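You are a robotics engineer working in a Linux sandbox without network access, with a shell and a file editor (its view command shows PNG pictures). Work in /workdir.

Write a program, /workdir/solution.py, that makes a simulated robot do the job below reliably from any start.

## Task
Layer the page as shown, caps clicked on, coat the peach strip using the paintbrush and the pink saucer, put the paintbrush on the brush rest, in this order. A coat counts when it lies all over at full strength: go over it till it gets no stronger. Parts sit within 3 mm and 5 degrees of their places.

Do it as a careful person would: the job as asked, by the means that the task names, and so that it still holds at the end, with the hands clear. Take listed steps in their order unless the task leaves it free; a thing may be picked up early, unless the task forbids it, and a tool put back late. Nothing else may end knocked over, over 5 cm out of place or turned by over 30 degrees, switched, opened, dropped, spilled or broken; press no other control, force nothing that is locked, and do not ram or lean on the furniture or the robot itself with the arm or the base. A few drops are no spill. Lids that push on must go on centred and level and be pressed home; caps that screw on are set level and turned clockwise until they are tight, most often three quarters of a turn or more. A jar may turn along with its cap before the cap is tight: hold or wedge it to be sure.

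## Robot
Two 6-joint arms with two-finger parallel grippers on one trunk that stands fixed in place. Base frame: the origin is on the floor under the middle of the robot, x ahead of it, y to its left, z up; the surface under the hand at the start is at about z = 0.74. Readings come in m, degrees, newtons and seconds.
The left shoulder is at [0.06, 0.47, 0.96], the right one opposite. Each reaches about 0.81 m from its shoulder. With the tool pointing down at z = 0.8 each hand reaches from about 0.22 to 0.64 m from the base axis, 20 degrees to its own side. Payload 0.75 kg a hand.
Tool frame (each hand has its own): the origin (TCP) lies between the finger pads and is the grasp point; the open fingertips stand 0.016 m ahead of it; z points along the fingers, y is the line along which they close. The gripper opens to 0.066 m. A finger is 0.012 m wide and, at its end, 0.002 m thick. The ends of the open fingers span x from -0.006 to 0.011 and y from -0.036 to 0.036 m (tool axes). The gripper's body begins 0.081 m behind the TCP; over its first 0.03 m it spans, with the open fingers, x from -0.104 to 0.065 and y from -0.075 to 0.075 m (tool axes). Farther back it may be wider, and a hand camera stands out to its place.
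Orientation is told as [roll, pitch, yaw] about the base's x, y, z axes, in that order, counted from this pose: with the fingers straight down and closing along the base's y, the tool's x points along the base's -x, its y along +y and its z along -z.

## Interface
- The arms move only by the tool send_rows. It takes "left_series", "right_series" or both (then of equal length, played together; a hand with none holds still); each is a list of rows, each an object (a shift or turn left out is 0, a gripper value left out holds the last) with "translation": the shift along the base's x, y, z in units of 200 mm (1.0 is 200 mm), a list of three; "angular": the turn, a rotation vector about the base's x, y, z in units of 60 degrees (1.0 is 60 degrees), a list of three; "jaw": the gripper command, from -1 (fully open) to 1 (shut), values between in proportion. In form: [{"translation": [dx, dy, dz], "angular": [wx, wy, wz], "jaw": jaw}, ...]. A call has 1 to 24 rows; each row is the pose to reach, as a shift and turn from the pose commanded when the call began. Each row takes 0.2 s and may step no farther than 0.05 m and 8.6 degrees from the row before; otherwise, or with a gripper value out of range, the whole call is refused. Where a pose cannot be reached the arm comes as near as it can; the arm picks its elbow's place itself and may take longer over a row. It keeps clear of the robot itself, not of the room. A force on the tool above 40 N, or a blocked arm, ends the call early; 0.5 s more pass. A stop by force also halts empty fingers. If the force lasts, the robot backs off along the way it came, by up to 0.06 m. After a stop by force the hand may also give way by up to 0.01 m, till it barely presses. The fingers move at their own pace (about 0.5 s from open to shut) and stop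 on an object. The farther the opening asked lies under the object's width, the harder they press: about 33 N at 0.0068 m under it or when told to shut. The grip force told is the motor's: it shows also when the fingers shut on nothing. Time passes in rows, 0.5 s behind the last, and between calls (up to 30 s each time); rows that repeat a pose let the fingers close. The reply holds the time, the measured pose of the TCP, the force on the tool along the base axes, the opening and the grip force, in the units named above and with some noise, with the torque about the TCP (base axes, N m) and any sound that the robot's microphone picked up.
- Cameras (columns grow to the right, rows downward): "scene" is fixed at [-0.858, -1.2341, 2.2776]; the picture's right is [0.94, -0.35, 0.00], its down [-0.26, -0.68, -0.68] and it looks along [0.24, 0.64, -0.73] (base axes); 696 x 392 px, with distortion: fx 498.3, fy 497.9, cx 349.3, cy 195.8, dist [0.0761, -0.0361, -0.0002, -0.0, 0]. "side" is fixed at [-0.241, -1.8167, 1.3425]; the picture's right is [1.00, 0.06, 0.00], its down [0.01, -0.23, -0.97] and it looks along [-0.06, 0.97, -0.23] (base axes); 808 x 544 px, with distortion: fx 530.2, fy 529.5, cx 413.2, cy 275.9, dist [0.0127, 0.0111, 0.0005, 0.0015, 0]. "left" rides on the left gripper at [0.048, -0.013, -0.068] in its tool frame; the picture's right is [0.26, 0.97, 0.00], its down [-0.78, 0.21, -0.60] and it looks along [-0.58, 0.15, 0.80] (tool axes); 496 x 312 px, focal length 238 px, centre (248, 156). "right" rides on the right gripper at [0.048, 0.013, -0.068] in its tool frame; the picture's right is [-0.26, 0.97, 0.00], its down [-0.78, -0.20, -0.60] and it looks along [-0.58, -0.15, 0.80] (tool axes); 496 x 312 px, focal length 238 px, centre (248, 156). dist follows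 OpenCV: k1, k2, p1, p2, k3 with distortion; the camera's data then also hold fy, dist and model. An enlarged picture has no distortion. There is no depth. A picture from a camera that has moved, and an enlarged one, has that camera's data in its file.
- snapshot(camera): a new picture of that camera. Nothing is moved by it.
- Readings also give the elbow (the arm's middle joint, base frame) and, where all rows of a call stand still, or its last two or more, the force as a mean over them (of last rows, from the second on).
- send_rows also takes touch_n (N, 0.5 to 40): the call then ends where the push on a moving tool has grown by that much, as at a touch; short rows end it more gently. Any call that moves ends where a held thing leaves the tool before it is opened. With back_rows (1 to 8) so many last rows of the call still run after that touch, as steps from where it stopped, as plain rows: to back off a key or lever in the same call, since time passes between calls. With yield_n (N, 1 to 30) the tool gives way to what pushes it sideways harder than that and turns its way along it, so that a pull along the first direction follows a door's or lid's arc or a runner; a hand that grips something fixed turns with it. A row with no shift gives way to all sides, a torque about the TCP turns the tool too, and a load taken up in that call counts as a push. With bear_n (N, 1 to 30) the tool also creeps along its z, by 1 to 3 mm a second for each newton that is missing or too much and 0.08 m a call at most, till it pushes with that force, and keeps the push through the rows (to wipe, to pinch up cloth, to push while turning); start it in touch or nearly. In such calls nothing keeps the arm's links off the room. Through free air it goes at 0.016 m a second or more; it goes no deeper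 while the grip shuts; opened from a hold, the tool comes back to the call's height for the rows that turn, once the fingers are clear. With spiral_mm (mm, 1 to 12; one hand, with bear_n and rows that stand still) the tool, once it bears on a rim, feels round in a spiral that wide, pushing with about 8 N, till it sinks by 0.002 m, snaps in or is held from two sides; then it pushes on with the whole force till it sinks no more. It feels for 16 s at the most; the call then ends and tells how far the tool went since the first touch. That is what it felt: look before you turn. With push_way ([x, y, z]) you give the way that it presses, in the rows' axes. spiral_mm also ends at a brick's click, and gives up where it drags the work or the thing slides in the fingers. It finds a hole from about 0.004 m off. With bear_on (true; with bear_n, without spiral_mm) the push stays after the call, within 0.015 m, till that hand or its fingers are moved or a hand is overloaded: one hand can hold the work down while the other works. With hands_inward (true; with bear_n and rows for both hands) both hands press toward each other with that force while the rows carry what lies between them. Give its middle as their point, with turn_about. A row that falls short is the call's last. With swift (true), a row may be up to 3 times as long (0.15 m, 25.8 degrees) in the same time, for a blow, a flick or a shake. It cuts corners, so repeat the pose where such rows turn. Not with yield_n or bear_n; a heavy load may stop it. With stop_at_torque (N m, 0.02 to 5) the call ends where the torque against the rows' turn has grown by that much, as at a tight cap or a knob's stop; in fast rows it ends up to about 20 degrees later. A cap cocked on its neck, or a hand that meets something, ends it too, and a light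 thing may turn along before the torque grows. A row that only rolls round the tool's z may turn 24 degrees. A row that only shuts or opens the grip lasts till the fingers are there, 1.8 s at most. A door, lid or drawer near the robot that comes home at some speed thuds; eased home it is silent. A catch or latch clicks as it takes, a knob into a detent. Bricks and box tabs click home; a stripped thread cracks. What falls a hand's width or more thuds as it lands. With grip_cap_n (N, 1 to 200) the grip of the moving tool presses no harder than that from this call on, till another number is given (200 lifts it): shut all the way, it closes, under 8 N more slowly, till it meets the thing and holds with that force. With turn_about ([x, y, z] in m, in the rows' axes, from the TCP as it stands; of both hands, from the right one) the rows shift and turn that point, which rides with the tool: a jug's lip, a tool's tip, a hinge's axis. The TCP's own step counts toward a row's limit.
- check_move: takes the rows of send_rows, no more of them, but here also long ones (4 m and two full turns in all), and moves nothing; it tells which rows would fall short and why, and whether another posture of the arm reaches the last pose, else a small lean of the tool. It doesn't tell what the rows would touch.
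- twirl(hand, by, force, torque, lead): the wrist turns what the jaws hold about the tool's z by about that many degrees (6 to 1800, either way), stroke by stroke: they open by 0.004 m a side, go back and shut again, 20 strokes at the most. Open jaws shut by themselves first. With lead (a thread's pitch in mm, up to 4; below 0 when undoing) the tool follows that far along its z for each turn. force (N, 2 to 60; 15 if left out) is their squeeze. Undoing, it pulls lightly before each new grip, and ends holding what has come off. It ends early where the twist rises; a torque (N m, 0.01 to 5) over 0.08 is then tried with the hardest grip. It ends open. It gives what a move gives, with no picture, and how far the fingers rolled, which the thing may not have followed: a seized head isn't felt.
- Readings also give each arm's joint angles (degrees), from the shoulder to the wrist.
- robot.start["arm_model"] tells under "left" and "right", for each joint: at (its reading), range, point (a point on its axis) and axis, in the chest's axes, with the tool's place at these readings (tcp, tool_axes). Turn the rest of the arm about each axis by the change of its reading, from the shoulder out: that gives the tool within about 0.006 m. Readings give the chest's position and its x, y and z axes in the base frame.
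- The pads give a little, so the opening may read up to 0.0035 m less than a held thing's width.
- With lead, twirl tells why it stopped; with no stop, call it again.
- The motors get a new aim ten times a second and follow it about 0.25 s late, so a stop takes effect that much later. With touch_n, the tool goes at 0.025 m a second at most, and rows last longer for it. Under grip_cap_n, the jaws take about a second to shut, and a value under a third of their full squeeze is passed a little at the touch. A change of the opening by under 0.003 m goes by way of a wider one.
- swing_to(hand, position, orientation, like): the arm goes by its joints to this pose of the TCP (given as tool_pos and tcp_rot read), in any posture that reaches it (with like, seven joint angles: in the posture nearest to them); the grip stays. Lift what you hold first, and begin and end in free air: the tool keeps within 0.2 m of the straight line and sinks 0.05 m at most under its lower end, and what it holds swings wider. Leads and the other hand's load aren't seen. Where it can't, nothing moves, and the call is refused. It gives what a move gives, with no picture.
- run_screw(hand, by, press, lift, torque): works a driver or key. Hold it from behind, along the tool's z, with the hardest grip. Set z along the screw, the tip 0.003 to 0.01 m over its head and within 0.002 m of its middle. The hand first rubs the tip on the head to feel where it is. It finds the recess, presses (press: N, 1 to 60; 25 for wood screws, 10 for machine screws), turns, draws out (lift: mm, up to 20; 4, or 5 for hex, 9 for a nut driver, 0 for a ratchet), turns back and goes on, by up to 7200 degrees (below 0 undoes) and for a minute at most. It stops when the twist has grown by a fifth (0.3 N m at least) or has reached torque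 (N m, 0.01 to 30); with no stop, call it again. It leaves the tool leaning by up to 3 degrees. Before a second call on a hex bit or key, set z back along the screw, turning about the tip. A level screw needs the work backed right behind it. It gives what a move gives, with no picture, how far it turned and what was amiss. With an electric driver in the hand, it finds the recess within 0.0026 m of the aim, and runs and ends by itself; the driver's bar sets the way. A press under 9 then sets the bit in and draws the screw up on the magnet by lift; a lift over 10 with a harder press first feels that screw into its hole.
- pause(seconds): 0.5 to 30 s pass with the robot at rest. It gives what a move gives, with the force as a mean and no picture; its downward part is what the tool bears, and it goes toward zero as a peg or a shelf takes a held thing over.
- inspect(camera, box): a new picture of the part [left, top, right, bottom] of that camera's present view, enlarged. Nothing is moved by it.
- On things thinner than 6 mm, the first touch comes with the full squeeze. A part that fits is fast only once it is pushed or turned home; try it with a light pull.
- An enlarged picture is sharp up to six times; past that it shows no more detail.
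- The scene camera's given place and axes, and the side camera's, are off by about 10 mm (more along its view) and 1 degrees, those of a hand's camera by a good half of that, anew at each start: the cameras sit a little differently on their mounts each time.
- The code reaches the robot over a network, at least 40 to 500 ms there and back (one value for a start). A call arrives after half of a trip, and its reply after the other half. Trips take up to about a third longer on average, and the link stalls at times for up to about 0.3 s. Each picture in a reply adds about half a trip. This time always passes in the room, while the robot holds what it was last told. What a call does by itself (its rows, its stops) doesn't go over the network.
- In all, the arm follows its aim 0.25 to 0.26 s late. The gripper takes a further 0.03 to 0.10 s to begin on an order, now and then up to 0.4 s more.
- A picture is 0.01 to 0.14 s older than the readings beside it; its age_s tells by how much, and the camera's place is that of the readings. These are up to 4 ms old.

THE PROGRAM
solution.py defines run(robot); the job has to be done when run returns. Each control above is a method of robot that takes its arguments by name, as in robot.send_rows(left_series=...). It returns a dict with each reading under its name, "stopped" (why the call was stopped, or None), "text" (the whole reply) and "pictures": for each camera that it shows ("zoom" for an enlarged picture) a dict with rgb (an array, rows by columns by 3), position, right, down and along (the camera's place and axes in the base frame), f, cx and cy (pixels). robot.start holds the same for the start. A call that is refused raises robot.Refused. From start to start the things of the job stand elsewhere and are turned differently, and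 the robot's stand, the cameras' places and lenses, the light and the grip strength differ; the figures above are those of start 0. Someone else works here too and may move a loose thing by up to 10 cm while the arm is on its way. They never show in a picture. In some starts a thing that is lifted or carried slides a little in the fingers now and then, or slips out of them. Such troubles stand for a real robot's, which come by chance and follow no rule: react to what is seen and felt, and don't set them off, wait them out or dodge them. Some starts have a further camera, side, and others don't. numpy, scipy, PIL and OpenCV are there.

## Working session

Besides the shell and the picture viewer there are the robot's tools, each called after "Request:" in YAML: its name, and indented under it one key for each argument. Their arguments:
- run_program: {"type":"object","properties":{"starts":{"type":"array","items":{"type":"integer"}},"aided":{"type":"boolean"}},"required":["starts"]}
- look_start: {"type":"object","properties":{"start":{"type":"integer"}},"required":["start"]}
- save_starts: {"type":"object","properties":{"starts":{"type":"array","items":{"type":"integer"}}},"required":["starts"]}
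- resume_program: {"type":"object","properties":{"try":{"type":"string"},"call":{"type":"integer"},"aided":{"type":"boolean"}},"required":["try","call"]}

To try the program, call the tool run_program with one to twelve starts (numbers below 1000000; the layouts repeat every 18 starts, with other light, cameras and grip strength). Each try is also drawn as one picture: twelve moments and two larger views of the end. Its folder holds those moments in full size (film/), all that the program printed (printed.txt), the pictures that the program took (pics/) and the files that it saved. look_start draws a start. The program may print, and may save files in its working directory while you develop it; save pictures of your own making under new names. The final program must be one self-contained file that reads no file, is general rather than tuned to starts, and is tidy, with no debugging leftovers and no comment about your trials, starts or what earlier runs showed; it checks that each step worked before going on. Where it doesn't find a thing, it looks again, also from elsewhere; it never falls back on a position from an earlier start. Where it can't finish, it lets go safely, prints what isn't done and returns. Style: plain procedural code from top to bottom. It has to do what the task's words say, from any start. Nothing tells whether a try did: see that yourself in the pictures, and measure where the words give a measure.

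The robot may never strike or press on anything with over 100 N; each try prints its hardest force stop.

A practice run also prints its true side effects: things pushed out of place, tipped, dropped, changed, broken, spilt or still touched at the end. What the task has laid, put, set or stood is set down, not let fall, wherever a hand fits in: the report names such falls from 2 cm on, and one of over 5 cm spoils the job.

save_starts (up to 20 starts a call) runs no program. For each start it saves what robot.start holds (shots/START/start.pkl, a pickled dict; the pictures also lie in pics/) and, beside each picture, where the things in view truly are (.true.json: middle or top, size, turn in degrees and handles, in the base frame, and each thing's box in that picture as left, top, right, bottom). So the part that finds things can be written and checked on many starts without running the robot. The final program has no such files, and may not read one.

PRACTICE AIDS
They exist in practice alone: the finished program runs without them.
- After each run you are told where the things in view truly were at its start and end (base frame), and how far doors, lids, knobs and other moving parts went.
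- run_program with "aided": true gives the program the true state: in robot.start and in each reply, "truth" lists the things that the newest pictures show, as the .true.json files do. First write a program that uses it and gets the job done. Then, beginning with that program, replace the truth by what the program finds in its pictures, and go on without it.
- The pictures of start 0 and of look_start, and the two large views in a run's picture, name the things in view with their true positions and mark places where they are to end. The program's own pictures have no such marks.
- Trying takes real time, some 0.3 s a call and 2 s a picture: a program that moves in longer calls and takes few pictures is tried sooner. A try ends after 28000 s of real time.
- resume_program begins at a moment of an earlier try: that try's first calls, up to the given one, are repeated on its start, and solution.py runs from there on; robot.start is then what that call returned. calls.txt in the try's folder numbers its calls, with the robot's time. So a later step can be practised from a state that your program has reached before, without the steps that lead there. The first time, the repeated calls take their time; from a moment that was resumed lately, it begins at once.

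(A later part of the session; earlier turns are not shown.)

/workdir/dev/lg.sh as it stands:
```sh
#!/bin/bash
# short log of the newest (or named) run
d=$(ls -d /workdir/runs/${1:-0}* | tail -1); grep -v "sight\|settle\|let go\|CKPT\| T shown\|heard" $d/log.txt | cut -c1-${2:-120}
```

```bash
cd /workdir/dev; ./lg.sh | grep -v "see_before\|held"
```

```text
[64] STEP lay_layer [0] t=105
[64] TAKE left blue [  0 225  21] tilt 0 yaw 0 pitch 10 w 0.066 score 6.29
[71] DROP blue 0.8
[74]    truth [ 4. 77. 21.] -90.0 22
[74]    truth [   0. -150.   23.] -90.0 0
[75] SETBACK something has slipped from the fingers
[82] FIND blue True [ 4 77 20] 0 22
[82] TAKE left peach [  0 138  21] tilt 0 yaw 0 pitch 10 w 0.066 score 7.08
[91]   grip peach [-0.1 -0.1  0.5  0.1 -0.1 -0.4]
[99]   loc move_strip peach [ 0.1  0.3 -0.1 -0.1 -0.3  0.2] 151 1.00 True
[99] TAKE left blue [ 4 77 20] tilt 22 yaw 0 pitch 10 w 0.066 score 4.88
[115] FIND blue True [  1 138  22] 1 1
[115] TAKE left blue [  1 138  22] tilt 0 yaw 0 pitch 10 w 0.066 score 6.38
[122]   grip blue [ 1.1  0.3  0.5 -0.7 -0.1  0.7]
[131]   loc move_strip blue [ 0.   0.5 -0.3 -0.2 -0.4  0.1] 118 0.95 True
[131] TAKE right blue [   0 -150   21] tilt 0 yaw 0 pitch 10 w 0.066 score 6.20
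[138] DROP blue 0.68
[141]    truth [ 0. 40. 23.] -90.0 0
[141]    truth [  3. -75.  23.] -90.0 1
[142] SETBACK something has slipped from the fingers
[149] FIND blue True [  4 -76  22] 1 2
[149] TAKE right blue [  4 -76  22] tilt 2 yaw 0 pitch 9 w 0.066 score 4.27
[158]   grip blue [ 0.7 -0.2 -0.  -0.1  0.1  0.1]
[168]   loc move_strip blue [ 1.6  0.5 -0.5 -0.1  0.   0.1] 119 0.96 True
[168] STEP lay_layer [1] t=289
[168] TAKE left black [  0 305  21] tilt 0 yaw 0 pitch 0 w 0.049999999999999996 score 6.65
[176] DROP black 0.97
[179]    truth [ 3. 49. 35.] -90.0 27
[179]    truth [  0. 375.  23.] -90.0 0
[180] SETBACK something has slipped from the fingers
[187] FIND black True [ 3 48 32] 0 29
[187] TAKE left black [ 3 48 32] tilt 29 yaw 0 pitch 0 w 0.049999999999999996 score 4.46
[207] FIND black True [ -1 137  20] 0 1
[207] TAKE left black [ -1 137  20] tilt 0 yaw 0 pitch 10 w 0.049999999999999996 score 6.85
[215]   grip black [-0.2  0.5  1.1 -0.  -0.3  0.2]
[221]   loc move_strip black [ 0.9 -1.  -0.3 -0.3 -0.2 -0. ] 123 0.90 True
[221] TAKE left black [  0 375  21] tilt 0 yaw 0 pitch 0 w 0.049999999999999996 score 6.50
[227] DROP black 0.75
[230]    truth [ 1. 39. 27.] -90.0 0
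[230]    truth [ 3. 79. 20.] -90.0 31
[231] SETBACK something has slipped from the fingers
[238] FIND black True [ 3 78 18] 0 32
[238] TAKE left black [ 3 78 18] tilt 32 yaw 0 pitch 10 w 0.049999999999999996 score 3.30
[257] FIND black True [ -3 136  20] 0 0
[257] TAKE left black [ -3 136  20] tilt 0 yaw 0 pitch 10 w 0.049999999999999996 score 6.77
[266]   grip black [ 0.2  0.2  0.2 -0.   0.1  0.1]
[271]   loc move_strip black [ 0.1 -0.3 -0.2 -0.1 -0.4  0.1] 123 0.90 True
[271] STEP lay_layer [2] t=508
[271] TAKE left peach [  0 225  21] tilt 0 yaw 0 pitch 10 w 0.066 score 6.94
[277] DROP peach 0.7
[280]    truth [ 3. 73. 25.] -90.0 29
[281] SETBACK something has slipped from the fingers
[288] FIND peach True [ 3 72 23] 0 30
[288] TAKE left peach [ 3 72 23] tilt 30 yaw 0 pitch 10 w 0.066 score 4.84
[307] FIND peach True [ -2 137  21] 0 1
[307] TAKE left peach [ -2 137  21] tilt 1 yaw 0 pitch 10 w 0.066 score 7.03
[315]   grip peach [-0.1 -0.3  0.8  0.5 -0.2 -0.3]
[325]   grip peach [-0.1  0.1 -0.3  0.1  0.2 -0.1]
[335]   loc move_strip peach [ 0.8 -1.1  0.  -0.2 -0.4 -0. ] 135 0.89 True
```

```bash
cd /workdir/runs; for p in 36:234 47:392 53:254; do s=${p%:*}; n=${p#*:}; echo == $p; grep -B32 "^\[$n\] SETBACK" 066_start$s/log.txt | grep -v "sight\|CKPT" | awk '/TAKE/{b=""} {b=b"\n"$0} END{print b}' | cut -c1-130; done;  for p in 51:219 52:240 47:240; do s=${p%:*}; n=${p#*:}; echo == $p; grep -B7 -A3 "^\[$n\] SETBACK" 066_start$s/log.txt | grep -v "sight\|CKPT" | cut -c1-130; done
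```

```text
== 36:234

[215] TAKE right cap [  50 -276   15] tilt 0 yaw 0 pitch 20 w 0.03 score 2.94
[218]   loc see_before_g cap [-0.3 -0.4  0.  -0.   0.   0. ] 58 0.89 True
[219]   settle 1.0 mm 0
[220]   settle 0.9 mm 0
[221]   held 0.0124 [ 0.  -0.4  0.6  0.   0.  -0. ]
[224]   grip cap [ 2.9 -0.1 -1.8 -0.  -1.  -0. ]
[224]   loc seat_cap post [-0.2 -0.2 -0.1  0.  -0.  -0. ] 18 1.00 True
[227]   settle 0.8 mm 3
[229]   press 12 from 5.7 to [ 0.2 -3.2 -5. ] [-0.83, -1.71, 12.96] []
[230]   press 22 from -5.0 to [ 0.  -3.5 -5.8] [3.52, 6.35, 23.54] []
[234]   grip cap [ 1.5 -0.6  5.6 -0.3 -3.5 -0.2]
[234]   loc seat_cap post [-0.5 -0.5 -0.2  0.   0.   0. ] 17 0.94 True
[234] SETBACK a cap doesn't click on its post
== 47:392

[367] TAKE left cap [-129 -118   16] tilt 0 yaw -60 pitch 27 w 0.03 score 2.86
[372]   loc see_before_g cap [-1.5  0.5 -0.1 -0.  -0.  -0. ] 54 0.79 True
[373]   settle 1.5 mm 0
[376]   settle 0.6 mm 2
[377]   held 0.0124 [ 1.2 -1.1 -0.6  0.  -0.  -0. ]
[380]   grip cap [ 1.4 -1.8 -1.6  1.   0.1  0.1]
[380]   loc seat_cap post [-0.3 -0.7 -0.  -0.   0.   0. ] 18 1.00 True
[385]   settle 0.7 mm 5
[387]   press 12 from 4.5 to [-0.8  1.7 -1.8] [4.84, -3.64, 11.79] []
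[388]   press 22 from -1.8 to [-1.7  2.8 -5.3] [6.84, -5.64, 20.78] []
[392]   grip cap [  1.   -2.    4.8 -11.3  -6.7  -0.1]
[392]   loc seat_cap post [-0.1 -0.2 -0.1 -0.   0.   0. ] 17 0.94 True
[392] SETBACK a cap doesn't click on its post
== 53:254

[237] TAKE right cap [-147 -324   16] tilt 0 yaw 22 pitch 0 w 0.03 score 3.12
[240]   loc see_before_g cap [-0.8  0.2  0.   0.   0.   0. ] 53 0.85 True
[241]   settle 0.7 mm 0
[242]   settle 0.9 mm 0
[243]   held 0.0128 [ 0.5  0.5  1.5 -0.   0.  -0. ]
[246]   grip cap [-0.5 -1.   0.6  0.9 -1.9  0.1]
[246]   loc seat_cap post [ 0.2  0.1  0.  -0.  -0.  -0. ] 5 0.33 False
[247]   settle 0.7 mm 1
[249]   press 12 from 9.3 to [ 0.7  0.6 -2.8] [0.38, 0.43, 14.18] []
[250]   press 22 from -2.8 to [ 0.5  0.5 -3.1] [3.33, 4.54, 25.8] []
[254]   grip cap [-0.5 -0.3  7.2 -2.5  5.2 -0. ]
[254]   loc seat_cap post [ 0.1 -0.1  0.   0.   0.  -0. ] 12 0.86 False
[254] SETBACK a cap doesn't click on its post
== 51:219
  [214] heard: snap
[214]   press 12 from 4.2 to [ 0.5 -0.7 -0.2] [0.75, 0.23, 16.29] ['snap']
  [214] let go [ 84.8 -41.1  51.4] F [-0.1, -0.7, 16.3] [0.75, 0.23, 16.29] w 0.0126 26.7
[216] STEP cap_post [array([-86,  40,  29])] t=331
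[216] TAKE right cap [-128 -177   16] tilt 0 yaw 43 pitch 0 w 0.03 score 3.25
[219]   loc see_before_g cap [ 0.  0. -0. -0. -0. -0.] 0 0.00 False
[219] SETBACK the cap has moved
== 52:240
[235]   press 12 from 8.0 to [-0.3 -0.6 -0.5] [2.26, 1.7, 15.69] ['snap']
  [235] let go [ 81.8 -46.   50.2] F [2.9, 1.6, 16.1] [2.26, 1.7, 15.69] w 0.0122 33.3
[237] STEP cap_post [array([-86,  40,  29])] t=363
[237] TAKE right cap [   0 -328   16] tilt 1 yaw 23 pitch 0 w 0.03 score -0.98
[240]   loc see_before_g cap [ 0.  0.  0.  0. -0.  0.] 0 0.00 False
[240] SETBACK the cap has moved
[250] check [  41 -377   15] -> [(array([  41, -376,   16]), 2, 3)]
[250] TAKE right cap [-147 -415   16] tilt 0 yaw 19 pitch 0 w 0.03 score -0.98
== 47:240
[223]   settle 0.8 mm 0
[224]   held 0.0124 [ 0.4 -0.9 -1.9  0.  -0.  -0. ]
[227]   grip cap [ 1.1 -1.3 -1.2 -0.3 -0.4 -0. ]
[227]   loc seat_cap post [ 0.2 -0.6  0.1  0.  -0.   0. ] 16 0.89 True
[233]   settle 1.6 mm 6
[235]   press 12 from 7.0 to [-2.2  3.6 -1.4] [2.2, -1.11, 12.79] []
[236]   press 22 from -1.4 to [-3.2  4.7 -6.7] [-1.36, 0.95, 21.42] []
[240] SETBACK the cap sits badly in the fingers
[242]   settle 0.2 mm 1
  [243] let go [-143.5 -100.5   34.6] F [0.5, -0.4, 0.0] None w 0.0124 22.2
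```

```bash
cd /workdir; ls; wc -l src/*; cat dev/mk.sh; cat dev/xf.py; ls runs | tail -8
```

```text
dev
pics
runs
shots
solution.py
src
start0
view
  113 src/10_geometry.py
  136 src/15_things.py
  267 src/20_arm.py
  208 src/30_vision.py
  132 src/40_calibration.py
  222 src/50_find.py
  134 src/60_handling.py
  112 src/70_strips.py
  178 src/80_caps.py
  123 src/85_brush.py
  178 src/87_paint.py
   61 src/90_job.py
 1864 total
#!/bin/bash
# mk.sh [experiment] : assemble solution.py
cd /workdir; if [ -z "$1" ]; then cat src/*.py > solution.py; else cat src/*.py dev/hooks.py dev/$1.py > solution.py; fi; python3 -c "import ast;ast.parse(open('solution.py').read())"
def tr(tag,J=None,cam='right',use=False):
    J=DBG.J if J is None else J
    r=world.robot.snapshot(camera=cam); T={t['name']:t for t in r.get('truth',[])}; arm=world.right
    if 'paintbrush' not in T or 'paintbrush bristles' not in T:
        if cam!='left': return tr(tag,J,'scene' if cam=='right' else 'left',use)
        return say('T',tag,'unseen')
    b,h=T['paintbrush'],T['paintbrush bristles']; c=np.array(b['centre'])-J; p=np.array(h['pivot'])-J; W=where(arm)
    x=(p-c)/norm(p-c); y=np.array(h['axis'],float); y-=x*(x@y); y/=norm(y); y*=np.sign(y@W[:3,1])
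    B=pose(p-x*.096,np.array([x,y,np.cross(x,y)]).T); I=inverse(W)@B
    say('T',tag,'pivot',(p*1e3).round().astype(int),'bend',h['now'],'slope %.0f'%(-np.arcsin(x[2])/DEG),'pitch %.1f'%(np.arcsin(I[2,0])/DEG),'roll %.0f'%(np.arcsin(I[1,2])/DEG),'err',((p-carry(W@inverse(arm.grip),[.096,0,0]))*1e3).round(1) if arm.held else '')
    if use: arm.grip=inverse(B)@W
    return pose(-BRUSH_TIP)@arm.grip
DBG.J=(.4385,.05,.74)
DBG.deep=1; DBG.most=12
import builtins
LOG=open('log.txt','w'); DBG.short=[]
def print(*a,**k):
    builtins.print(*a,file=LOG,flush=True,**k); s=' '.join(map(str,a))
    if any(w in s for w in ('SETBACK','TROUBLE','Stopped','may not','not drawn')): builtins.print(s[:110])
_locate2=locate
def locate(views,thing,frame,*a,**k):
    f=_locate(views,thing,frame,*a,**k); who=sys._getframe(1).f_code.co_name
    if who not in('fit_cap','fit_grip') and sys._getframe(2).f_code.co_name!='find': say('  loc',who[:12],thing.kind,six(difference(frame,f.pose)),f.count,'%.2f'%f.share,f.seen)
    return f
_fit_grip=fit_grip
def fit_grip(arm,*a):
    g=arm.grip; _fit_grip(arm,*a)
    if arm.held.kind!='brush': say('  grip',arm.held.kind,six(difference(inverse(g),inverse(arm.grip))))
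_run2=run
def run(robot):
    J=[t['centre'] for t in robot.start.get('truth',[]) if 'journal' in t['name']]
    if J: DBG.J=(J[0][0],J[0][1],.74); DBG.tr=tr
    _run2(robot)
066_start51
066_start52
066_start53
067_start44
068_start44
069_start44
070_start44
071_start44
```

```bash
cd /workdir; cat src/10_geometry* src/15_things* src/20_arm*
```

```text
"""Layer the journal page, cap its posts, coat the peach strip and lay the brush on its rest.

Places are kept in the board's frame: its origin lies on the table under the middle of the page,
x runs along the strips, away from the robot, and z up. Each arm finds this frame, and the errors
of its own joints and camera, by fitting known outlines to the pictures of its hand camera.
"""
import re
from itertools import product

import cv2
import numpy as np
from scipy.ndimage import map_coordinates, maximum_filter1d, uniform_filter1d
from scipy.spatial.transform import Rotation

MM = 0.001
DEG = np.pi / 180
UP = np.array([0.0, 0.0, 1.0])


class Record:
    """Named values."""

    def __init__(self, **values):
        vars(self).update(values)


class Trouble(Exception):
    """A step can't be done."""


class Setback(Exception):
    """A step has gone wrong and is to be begun again."""


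world = Record()


# ---------------------------------------------------------------- geometry

def rx(a):
    return np.array([[1, 0, 0], [0, np.cos(a), -np.sin(a)], [0, np.sin(a), np.cos(a)]])


def ry(a):
    return np.array([[np.cos(a), 0, np.sin(a)], [0, 1, 0], [-np.sin(a), 0, np.cos(a)]])


def rz(a):
    return np.array([[np.cos(a), -np.sin(a), 0], [np.sin(a), np.cos(a), 0], [0, 0, 1]])


def turn(vector):
    return cv2.Rodrigues(np.array(vector, float))[0]


def turn_vector(rotation):
    return Rotation.from_matrix(rotation).as_rotvec()


def pose(place=(0, 0, 0), rotation=np.eye(3)):
    result = np.eye(4)
    result[:3, :3], result[:3, 3] = rotation, place
    return result


def inverse(frame):
    return np.linalg.inv(frame)


def carry(frame, points):
    return np.asarray(points) @ frame[:3, :3].T + frame[:3, 3]


def shifted(frame, by):
    return pose(frame[:3, 3] + by, frame[:3, :3])


def nudge(six):
    return pose(six[:3], turn(six[3:]))


def difference(a, b):
    """The shift and turn from pose a to pose b, in a's axes."""
    step = inverse(a) @ b
    return np.r_[step[:3, 3], turn_vector(step[:3, :3])]


def between(a, b, step, step_turn):
    """Poses on the straight way from a (left out) to b."""
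    shift, vector = b[:3, 3] - a[:3, 3], turn_vector(b[:3, :3] @ a[:3, :3].T)
    count = int(max(norm(shift) / step, norm(vector) / step_turn)) + 1
    return [pose(a[:3, 3] + shift * t, turn(vector * t) @ a[:3, :3]) for t in np.arange(1, count + 1) / count]


def norm(vectors):
    return np.linalg.norm(vectors, axis=-1)


def spread(shift_mm, turn_deg):
    """Uncertainty of a pose, as six numbers."""
    return np.r_[np.ones(3) * shift_mm * MM, np.ones(3) * turn_deg * DEG]


def bearing(vector):
    return np.arctan2(vector[1], vector[0])


def tilt(frame):
    return np.arccos(np.clip(frame[2, 2], -1, 1))


def wrap(angle, period=2 * np.pi):
    return (angle + period / 2) % period - period / 2


# ---------------------------------------------------------------- the things

def block(size, spacing=0.02):
    """Points on the top and bottom of a box that stands on its origin."""
    xs, ys = (np.linspace(-side / 2, side / 2, 2 + int(side / spacing)) for side in size[:2])
    return np.array([(x, y, z) for x in xs for y in ys for z in (0, size[2])])


def turned(profile, sides=24):
    """Points of a round thing, from pairs of radius and height in mm."""
    angles = np.arange(sides) * 2 * np.pi / sides
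    return np.array([(r * np.cos(a), r * np.sin(a), z) for r, z in profile for a in angles]) * MM


def rod(sections):
    """Points of a thing along x, from its sections: place, half width and half height in mm."""
    angles = np.arange(12) * np.pi / 6
    return np.array([(x, wide * np.cos(a), high * np.sin(a)) for x, wide, high in sections for a in angles]) * MM


def body(kind, frame, points, **more):
    return Record(kind=kind, pose=frame, points=points, lost=False, **more)


BOARD_TOP, PAGE_TOP, LAYER = 0.009, 0.021, 0.004
POST_X, POST_Y, POST_FREE = 0.086, 0.040, 0.008
STRIP_LENGTH = 0.2
STRIP_WIDTH = {"blue": 0.056, "black": 0.036, "peach": 0.058}
STRIP_WARMTH = {"blue": (-2, -0.15), "black": (-0.25, 0.15), "peach": (0.03, 0.6)}
WIDTH = {"cap": 0.014, "brush": 0.0105, **STRIP_WIDTH}
NAMES = {"brush": "paintbrush", "saucer": "saucer", "cap": "cap", **{kind: kind + " strip" for kind in STRIP_WIDTH}}
SUPPLY = (("blue", -0.15), ("blue", 0.225), ("black", 0.305), ("black", 0.375), ("peach", 0.138))
LAYERS = (("blue", (-POST_Y, POST_Y)), ("black", (-POST_Y, POST_Y)), ("peach", (0.0,)))
POSTS = ((1, 1, 2), (1, -1, 2), (-1, 1, 2), (-1, -1, 2), (1, 0, 3), (-1, 0, 3))
CAP = turned(((6.8, -6), (6.8, 4.5), (6, 5.4), (4, 6.2), (1, 6.6)))
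HANDLE = rod([(x, r, r) for x, r in ((-96, 3.5), (-80, 4.4), (-60, 5.3), (-40, 5.9), (-20, 6.3), (0, 6.5), (20, 6.4), (45, 5.7))])
FERRULE = rod(((58, 5.8, 5), (82, 9.4, 2.9), (95.5, 10.5, 2.3)))
BRISTLES = rod(((96, 10.5, 2.2), (105, 11.7, 2.2), (118, 11.8, 0.5)))
BRUSH = np.vstack([HANDLE, FERRULE, BRISTLES])
BRUSH_TIP = np.array([0.118, 0, 0])
ON_REST, ON_SUPPORTS = pose([-0.024, -0.235, 0.030]), pose([-0.008, SUPPLY[0][1], 0.0265])
SAUCER = turned(((34, -6), (40, 6.5)))
POOL = turned(((33.6, 2.7),), 36)
PARTS = {"brush": (("handle", HANDLE), ("ferrule", FERRULE), ("bristles", BRISTLES)), "saucer": (("paint", POOL),)}
LEAFLET_FOOT, LEAFLET_SLOPE, LEAFLET_SIDE, LEAFLET_TOP = 0.18, 2.0, 0.36, 0.28

FINGER_TIP = np.array([[-1.2, 0, 16], [-1.2, 2, 16], [8.4, 0, 16], [8.4, 1.6, 16]]) * MM
FINGER_WAIST = np.array([[-11.4, 2.8, -12], [-11.4, 12, -12], [13.9, 2.8, -12], [13.9, 14.1, -12]]) * MM
FINGER_ROOT = np.array([[-21, 4, -36], [-21, 24, -36], [19.5, 4, -36], [19.5, 25, -36],
                        [-28, 4, -56], [-28, 27, -56], [26, 4, -56], [26, 27, -56]]) * MM
PAD_MIDDLE = 3.6 * MM
HAND_BODY = np.vstack([block((0.169, 0.15, 0.03)) + [-0.0195, 0, -0.111], block((0.13, 0.11, 0.06)) + [0, 0, -0.2],
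                       block((0.02, 0.05, 0.02)) + [0.048, 0, -0.081]])

CELL, CORNER, CELLS = 0.002, np.array([-0.5, -0.9]), np.array([550, 900])
ROOMS = np.array([0, 2, 4, 6, 10, 14]) * MM


def lay_out_board():
    world.board = body("board", pose(), block((0.3, 0.84, BOARD_TOP), 0.08))
    world.page = body("page", pose([0, -0.0015, PAGE_TOP]), block((0.21, 0.143, 0), 0.05))
    world.strips = [body(kind, pose([0, y, PAGE_TOP]), block((STRIP_LENGTH, STRIP_WIDTH[kind], LAYER), 0.012))
                    for kind, y in SUPPLY]
    world.posts = [body("post", pose([x * POST_X, y * POST_Y, PAGE_TOP + layers * LAYER]),
                        turned(((2.5, -4), (2.5, 4.5), (1, 7.6)), 12), cap=None) for x, y, layers in POSTS]
    boxes = [((0, 0), (0.214, 0.149, PAGE_TOP))]
    boxes += [(np.multiply(corner, place), size) for corner in product((-1, 1), (-1, 1))
              for place, size in (((0.088, 0.078), (0.027, 0.009, 0.017)), ((0.111, 0.056), (0.009, 0.027, 0.017)))]
    boxes += [((x, y), (0.01, STRIP_WIDTH[kind] - 0.02, PAGE_TOP)) for kind, y in SUPPLY for x in (-0.052, 0.052)]
    boxes += [((x, ON_REST[1, 3] + y), (0.011, wide, high)) for x in (-0.07, 0.02)
              for y, wide, high in ((0, 0.04, 0.025), (-0.016, 0.008, 0.033), (0.016, 0.008, 0.033))]
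    world.fixtures = [body("block", pose([x, y, 0]), block(size, 1)) for (x, y), size in boxes]
    world.caps, world.brush, world.saucer = [], body("brush", ON_REST, BRUSH), body("saucer", ON_REST, SAUCER)
    world.brush.lost = world.saucer.lost = True


def things():
    known = [world.board, *world.fixtures, *world.posts, *world.strips, *world.caps, world.brush, world.saucer]
    return [thing for thing in known if not thing.lost]


def solids(*without):
    return [thing for thing in things() if thing.kind in ("board", "block", *STRIP_WIDTH) and thing not in without]


def finger_points(width, side, *parts):
    return (np.vstack(parts) + [0, width / 2, 0]) * [1, side, 1]


def hand_points(width):
    """Points all over the hand; those far from the fingertips stand out by a margin."""
    sections = np.vstack([np.linspace(FINGER_TIP, FINGER_WAIST, 9), np.linspace(FINGER_WAIST, FINGER_ROOT[:4], 4)[1:],
                          FINGER_ROOT[None, 4:]])
    finger = np.concatenate([sections, (sections[:, :2] + sections[:, 2:]) / 2], axis=1).reshape(-1, 3)
    return np.vstack([finger_points(width, -1, finger), finger_points(width, 1, finger), HAND_BODY + [0, 0, 4 * MM]])


def cells(points):
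    return np.clip(np.round((np.asarray(points)[..., :2] - CORNER) / CELL), 0, CELLS - 1).astype(np.int32)


def relief(*without, more=()):
    """Maps of how high things stand over the table, with the things widened by each of ROOMS."""
    parts = []
    for thing in [*things(), *more]:
        if thing not in without:
            points, plan = carry(thing.pose, thing.points), thing.points[:, :2]
            aslant = thing.kind in STRIP_WIDTH and tilt(thing.pose) > DEG
            xs = np.unique(plan[:, 0]) if aslant or thing.kind == "brush" else (-1, 1)
            ys = np.unique(plan[:, 1]) if aslant else (-1, 1)
            parts += [points[((plan >= low) & (plan <= high)).all(1)]
                      for low, high in zip(product(xs[:-1], ys[:-1]), product(xs[1:], ys[1:]))]
    heights = np.zeros(CELLS, np.float32)
    for part in sorted(parts, key=lambda part: part[:, 2].max()):
        cv2.fillConvexPoly(heights, cv2.convexHull(cells(part)[:, ::-1].copy()), float(part[:, 2].max()))
    xs, ys = (CORNER[i] + CELL * np.arange(CELLS[i]) for i in (0, 1))
    leaflet = np.outer(np.clip((xs - LEAFLET_FOOT) * LEAFLET_SLOPE, 0, LEAFLET_TOP), abs(ys) < LEAFLET_SIDE)
    heights = np.maximum(heights, leaflet, dtype=np.float32)
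    discs = [cv2.getStructuringElement(cv2.MORPH_ELLIPSE, (2 * round(r / CELL) + 1,) * 2) for r in ROOMS]
    return np.array([cv2.dilate(heights, disc) for disc in discs])


def height_at(heights, points):
    at = cells(points)
    return heights[..., at[..., 0], at[..., 1]]


def height_over(heights, points):
    return points[..., 2] - height_at(heights, points)


def room(heights, points):
    """How far these points could shift sideways without meeting anything; negative where they already do."""
    return ROOMS[(height_over(heights, points) > 0).all(-1)].max(initial=-1)

# ---------------------------------------------------------------- the arms

TABLE_HEIGHT = 0.74
DOWN = np.diag([-1.0, 1.0, -1.0])
FLANGE = np.array([[0.0, 0, 1], [0, 1, 0], [-1, 0, 0]])
UPPER_ARM, FOREARM, HAND = np.hypot(0.3, 0.06), 0.3, 0.1998
LONGEST = 0.597
ELBOW_BEND = np.arctan2(0.06, 0.3)
JOINT_LOW = np.array([-170, -98, 15, -160, 14, -168]) * DEG
JOINT_HIGH = np.array([170, 69, 170, 160, 120, 168]) * DEG
FRICTION = np.array([0.14, 0.8, 0.3, 0.15, 0.2, 0.2]) * DEG
AT_REST = np.array([0, 0.4, 0, 0, 0, 0])
STIFFNESS = np.array([55, 240, 260, 45, 100, 10])
WIDEST = 0.066
HEADROOM, LOOSE_HEIGHT, HOVER = 0.012, 0.036, 0.035
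TRUNK_FRONT, TRUNK_TOP = 0.18, 0.835
HEIGHT_WEIGHT = 0.55
TOUCH = 9


def hand_pose(place, yaw=0.0, pitch=0.0):
    """Fingers down, closing across the heading yaw, and leaning toward that heading by pitch."""
    return pose(place, rz(yaw) @ ry(-pitch) @ DOWN)


def forward(side, q):
    """The tool's pose as seen from the shoulder."""
    base = rz(side * q[0])
    forearm = base @ ry(q[1] + q[2] - np.pi / 2)
    tool = forearm @ rx(side * q[3]) @ ry(q[4]) @ rx(side * q[5]) @ FLANGE
    return pose(base @ ry(q[1]) @ [0.06, 0, 0.3] + forearm[:, 0] * FOREARM + tool[:, 2] * HAND, tool)


def backward(side, tool):
    """Joint angles for a pose as seen from the shoulder; out of reach, the elbow comes out straight."""
    wrist = tool[:3, 3] - HAND * tool[:3, 2]
    bend = np.arccos(np.clip((wrist @ wrist - UPPER_ARM ** 2 - FOREARM ** 2) / (2 * UPPER_ARM * FOREARM), -1, 1))
    swing = np.arctan2(wrist[1], wrist[0])
    lean = np.arctan2(np.hypot(*wrist[:2]), wrist[2]) - ELBOW_BEND
    lean -= np.arctan2(FOREARM * np.sin(bend), UPPER_ARM + FOREARM * np.cos(bend))
    rest = (rz(swing) @ ry(lean + bend + ELBOW_BEND - np.pi / 2)).T @ tool[:3, :3] @ FLANGE.T
    return np.array([side * swing, lean, bend + ELBOW_BEND, side * np.arctan2(rest[1, 0], -rest[2, 0]),
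                     np.arccos(np.clip(rest[0, 0], -1, 1)), side * np.arctan2(rest[0, 1], rest[0, 2])])


def levers(side, q):
    """How the tool shifts and turns with each joint; one row to a joint."""
    tool = forward(side, q)
    moved = [forward(side, q + step) for step in np.eye(6) * 1e-4]
    return np.array([np.r_[m[:3, 3] - tool[:3, 3], turn_vector(m[:3, :3] @ tool[:3, :3].T)] for m in moved]) / 1e-4


def make_arm(name, side):
    along = np.array([-0.5762, -0.153 * side, 0.8029])
    right = np.array([-0.2561 * side, 0.9667, -0.0015])
    axes = Rotation.from_matrix(np.array([right, np.cross(along, right), along]).T).as_matrix()
    told_mount = pose([0.0475, 0.0128 * side, -0.0679 - 0.0003 * side], axes)
    base = np.array([0.06, -0.47 * side, 0.96])
    return Record(name=name, side=side, base=base, told_mount=told_mount, mount=told_mount,
                  offsets=np.zeros(6), shoulder=base - TABLE_HEIGHT * UP, sightings=[], command=None,
                  seen_mount=None, jaw=WIDEST, focal=238.0, held=None, grip=None)


def told_pose(arm):
    angles = world.reply[arm.name + "_tcp_rot"]
    return pose(world.reply[arm.name + "_tool_pos"], Rotation.from_euler("xyz", angles, degrees=True).as_matrix() @ DOWN)


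def told_joints(arm):
    return backward(arm.side, shifted(told_pose(arm), -arm.base))


def tool_at(arm, q):
    """Where the tool truly is at these joint readings."""
    return shifted(forward(arm.side, q + arm.offsets), arm.shoulder)


def joints_for(arm, tool):
    return backward(arm.side, shifted(tool, -arm.shoulder)) - arm.offsets


def where(arm):
    return tool_at(arm, told_joints(arm))


def opening(arm):
    return world.reply[arm.name + "_gripper_width"]


def push(arm):
    """The upward force on the tool."""
    return world.reply[arm.name + "_ft_force"][2]


def note(reply):
    """Keep the newest readings, and all sounds in their order."""
    world.reply = reply
    world.sounds += re.findall(r"\w+", " ".join(re.findall(r"^heard: (.*)", reply["text"], re.MULTILINE)))


def slack(arm, tool):
    """How far the joints are from their limits at this pose; negative where it can't be reached."""
    q = joints_for(arm, tool)
    wrist = norm(tool[:3, 3] - HAND * tool[:3, 2] - arm.shoulder)
    spare = min((q - JOINT_LOW).min(), (JOINT_HIGH - q).min(), (LONGEST - wrist) * 10)
    if spare > 0:
        hand = carry(shifted(forward(arm.side, q), arm.base), HAND_BODY)
        spare = min(spare, 15 * np.maximum(hand[:, 0] - TRUNK_FRONT, hand[:, 2] - TRUNK_TOP).min())
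    return spare


def command_for(arm, q, way=0):
    """The command that brings the joints to q against their sag and their friction, moving that way."""
    upper, fore = np.sin(q[1] + ELBOW_BEND), np.sin(q[1] + q[2])
    sag = np.array([0, -0.6 * upper - 0.85 * fore, -0.5 * fore, 0, -0.15, 0]) * DEG
    return shifted(forward(arm.side, q + sag + way * FRICTION), arm.base)


def swing(arm, q):
    """Go to these joint readings by an absolute move, after which the command is known exactly."""
    arm.command = command_for(arm, q)
    angles = Rotation.from_matrix(arm.command[:3, :3] @ DOWN).as_euler("xyz", degrees=True)
    try:
        note(world.robot.swing_to(hand=arm.name, position=arm.command[:3, 3].tolist(), orientation=angles.tolist(),
                                  like=np.insert(q / DEG, 2, 0).tolist()))
    except world.robot.Refused:
        arm.command = told_pose(arm)


def send(arm, commands, **options):
    """Play these commands as rows. A row that the arm falls short of is passed over."""
    shortfalls = 0
    while commands:
        rows = []
        for command in commands:
            rows += between(rows[-1] if rows else arm.command, command, 0.048, 8.3 * DEG)
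        series = [{"translation": ((row[:3, 3] - arm.command[:3, 3]) / 0.2).tolist(),
                   "angular": (turn_vector(row[:3, :3] @ arm.command[:3, :3].T) / (60 * DEG)).tolist(),
                   "jaw": 1 - 2 * arm.jaw / WIDEST} for row in rows[:24]]
        note(world.robot.send_rows(**{arm.name + "_series": series}, **options))
        stopped, short = world.reply["stopped"], re.search(r"out of reach.*?rows? (\d+)", world.reply["text"])
        arm.command, commands = rows[len(series) - 1], rows[int(short[1]) if short else 24:]
        if stopped or short:
            swing(arm, told_joints(arm))
        if arm.held and opening(arm) < WIDTH[arm.held.kind] - 0.007:
            arm.held.pose, arm.held.lost, arm.held = where(arm) @ inverse(arm.grip), True, None
            raise Setback("something has slipped from the fingers")
        shortfalls += bool(short)
        if stopped or shortfalls > 6:
            raise Setback(stopped or "the arm falls short")


def follow(arm, path, **options):
    """Run through these joint readings, one to a row, and come to rest at the last."""
    commands, last, way = [], told_joints(arm), np.zeros(6)
    for q in path:
        way = np.where(abs(q - last) > 0.02 * DEG, np.sign(q - last), way)
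        commands.append(command_for(arm, q, way))
        last = q
    send(arm, commands + [commands[-1], command_for(arm, last, AT_REST)], **options)


def move(arm, *goals, step=0.03, **options):
    """Move the tool through these poses along straight lines."""
    path, last = [], where(arm)
    for goal in goals:
        path += [joints_for(arm, tool) for tool in between(last, goal, step, 6 * DEG)]
        last = goal
    follow(arm, path, **options)


def laden_hand(arm):
    """Points all over the hand and what it holds, in the tool's frame."""
    points = hand_points(max(arm.jaw, opening(arm)))
    return np.vstack([points, carry(inverse(arm.grip), arm.held.points)]) if arm.held else points


def travel(arm, goal, step=0.035):
    """Go to goal just above all that stands in the way, turning the joints evenly."""
    heights, points = relief(arm.held)[-1].clip(LOOSE_HEIGHT) * bool(arm.sightings), laden_hand(arm)

    def lift(tool):
        return max(0, HEADROOM - height_over(heights, carry(tool, points)).min())

    start = where(arm)
    first, last = (joints_for(arm, within_reach(arm, shifted(end, lift(end) * UP))) for end in (start, goal))
    count = int(abs(last - first) @ [0.8, 0.8, 0.6, 0.4, 0.4, 0.2] / 0.008) + 2
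    tools = [tool_at(arm, q) for q in np.linspace(first, last, count)]
    lifts = uniform_filter1d(maximum_filter1d([lift(tool) for tool in tools], 13), 7)
    tools = [within_reach(arm, shifted(tool, by * UP)) for tool, by in zip(tools, lifts)]
    path = between(start, tools[0], step, 6 * DEG) + tools[:1] * int(tools[0][2, 3] > start[2, 3] + 5 * MM)
    for tool in tools[1:-1]:
        gap = difference(path[-1], tool)
        if norm(gap[:3]) > 0.8 * step or norm(gap[3:]) > 6 * DEG:
            path.append(tool)
    path += tools[-1:] * int(tools[-1][2, 3] > goal[2, 3] + 5 * MM) + tools[-1:] + between(tools[-1], goal, step, 6 * DEG)
    follow(arm, [joints_for(arm, tool) for tool in path])


def within_reach(arm, tool):
    """The pose, drawn toward the shoulder if the arm is too short for it."""
    wrist = tool[:3, 3] - HAND * tool[:3, 2] - arm.shoulder
    most = np.sqrt(max(LONGEST ** 2 - wrist[2] ** 2, 0.01))
    return shifted(tool, wrist * [1, 1, 0] * min(0, most / norm(wrist[:2]) - 1))


def park(arm):
    rest = hand_pose(arm.shoulder + [0.24, 0.02 * arm.side, 0.02])
    if norm(where(arm)[:3, 3] - rest[:3, 3]) > 0.03:
        travel(arm, rest)


def make_way(arm):
    """Send the other arm home, unless it watches this one paint."""
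    if arm.held is not world.brush:
        park(world.left if arm is world.right else world.right)


def off_by(arm, goal, points):
    """How far these points of the tool are from their places, sideways or (counting less) in height."""
    gaps = carry(goal, points) - carry(where(arm), points)
    return max(norm(gaps[:, :2]).max(), abs(gaps[:, 2]).max() * HEIGHT_WEIGHT)


def settle(arm, goal, within=0.8 * MM, points=((0, 0, 0),), tries=6):
    """Edge toward goal till these points of the tool are that near. Returns how near they are.

    The joint that lifts the upper arm sticks, so the others do the fine work. A touch ends it.
    """
    def misses(q):
        tool = tool_at(arm, q)
        return np.r_[((carry(goal, points) - carry(tool, points)) * [1, 1, HEIGHT_WEIGHT]).ravel(), difference(tool, goal)[3:] * 0.03]

    first = None
    for _ in range(tries):
        if off_by(arm, goal, points) < within or push(arm) > TOUCH:
            break
        q = told_joints(arm)
        if abs(joints_for(arm, goal) - q)[1] > 0.6 * DEG:
            move(arm, goal)
            first = None
            continue
        if first is None:
            first, change, way = backward(arm.side, shifted(arm.command, -arm.base)), np.zeros(6), np.zeros(6)
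        slopes = np.array([misses(q) - misses(q + step) for step in np.diag([1, 0, 1, 1, 1, 1]) * 1e-4]).T / 1e-4
        step = np.linalg.solve(slopes.T @ slopes + np.eye(6) * 0.03 ** 2, slopes.T @ misses(q))
        moving = abs(step) * norm(slopes.T) > 0.15 * MM
        change += moving * (step + 0.6 * FRICTION * (np.sign(step) - way))
        way = np.where(moving, np.sign(step), way)
        change[1] = -np.clip(change[2] + change[4], -0.6 * DEG, 0.6 * DEG)
        send(arm, [shifted(forward(arm.side, first + change), arm.base)])
    return off_by(arm, goal, points)


def press(arm, goal, force):
    """Go down to goal and push straight down there with about that force."""
    q = joints_for(arm, goal)
    down = -levers(arm.side, q)[:, 2]
    send(arm, [command_for(arm, q + down * force / STIFFNESS, np.sign(down) * (abs(down) > 0.05))] * 4)


def set_jaw(arm, width, force=None):
    arm.jaw = float(np.clip(width, 0, WIDEST))
    send(arm, [arm.command], **({"grip_cap_n": force} if force else {}))
    return opening(arm)
```

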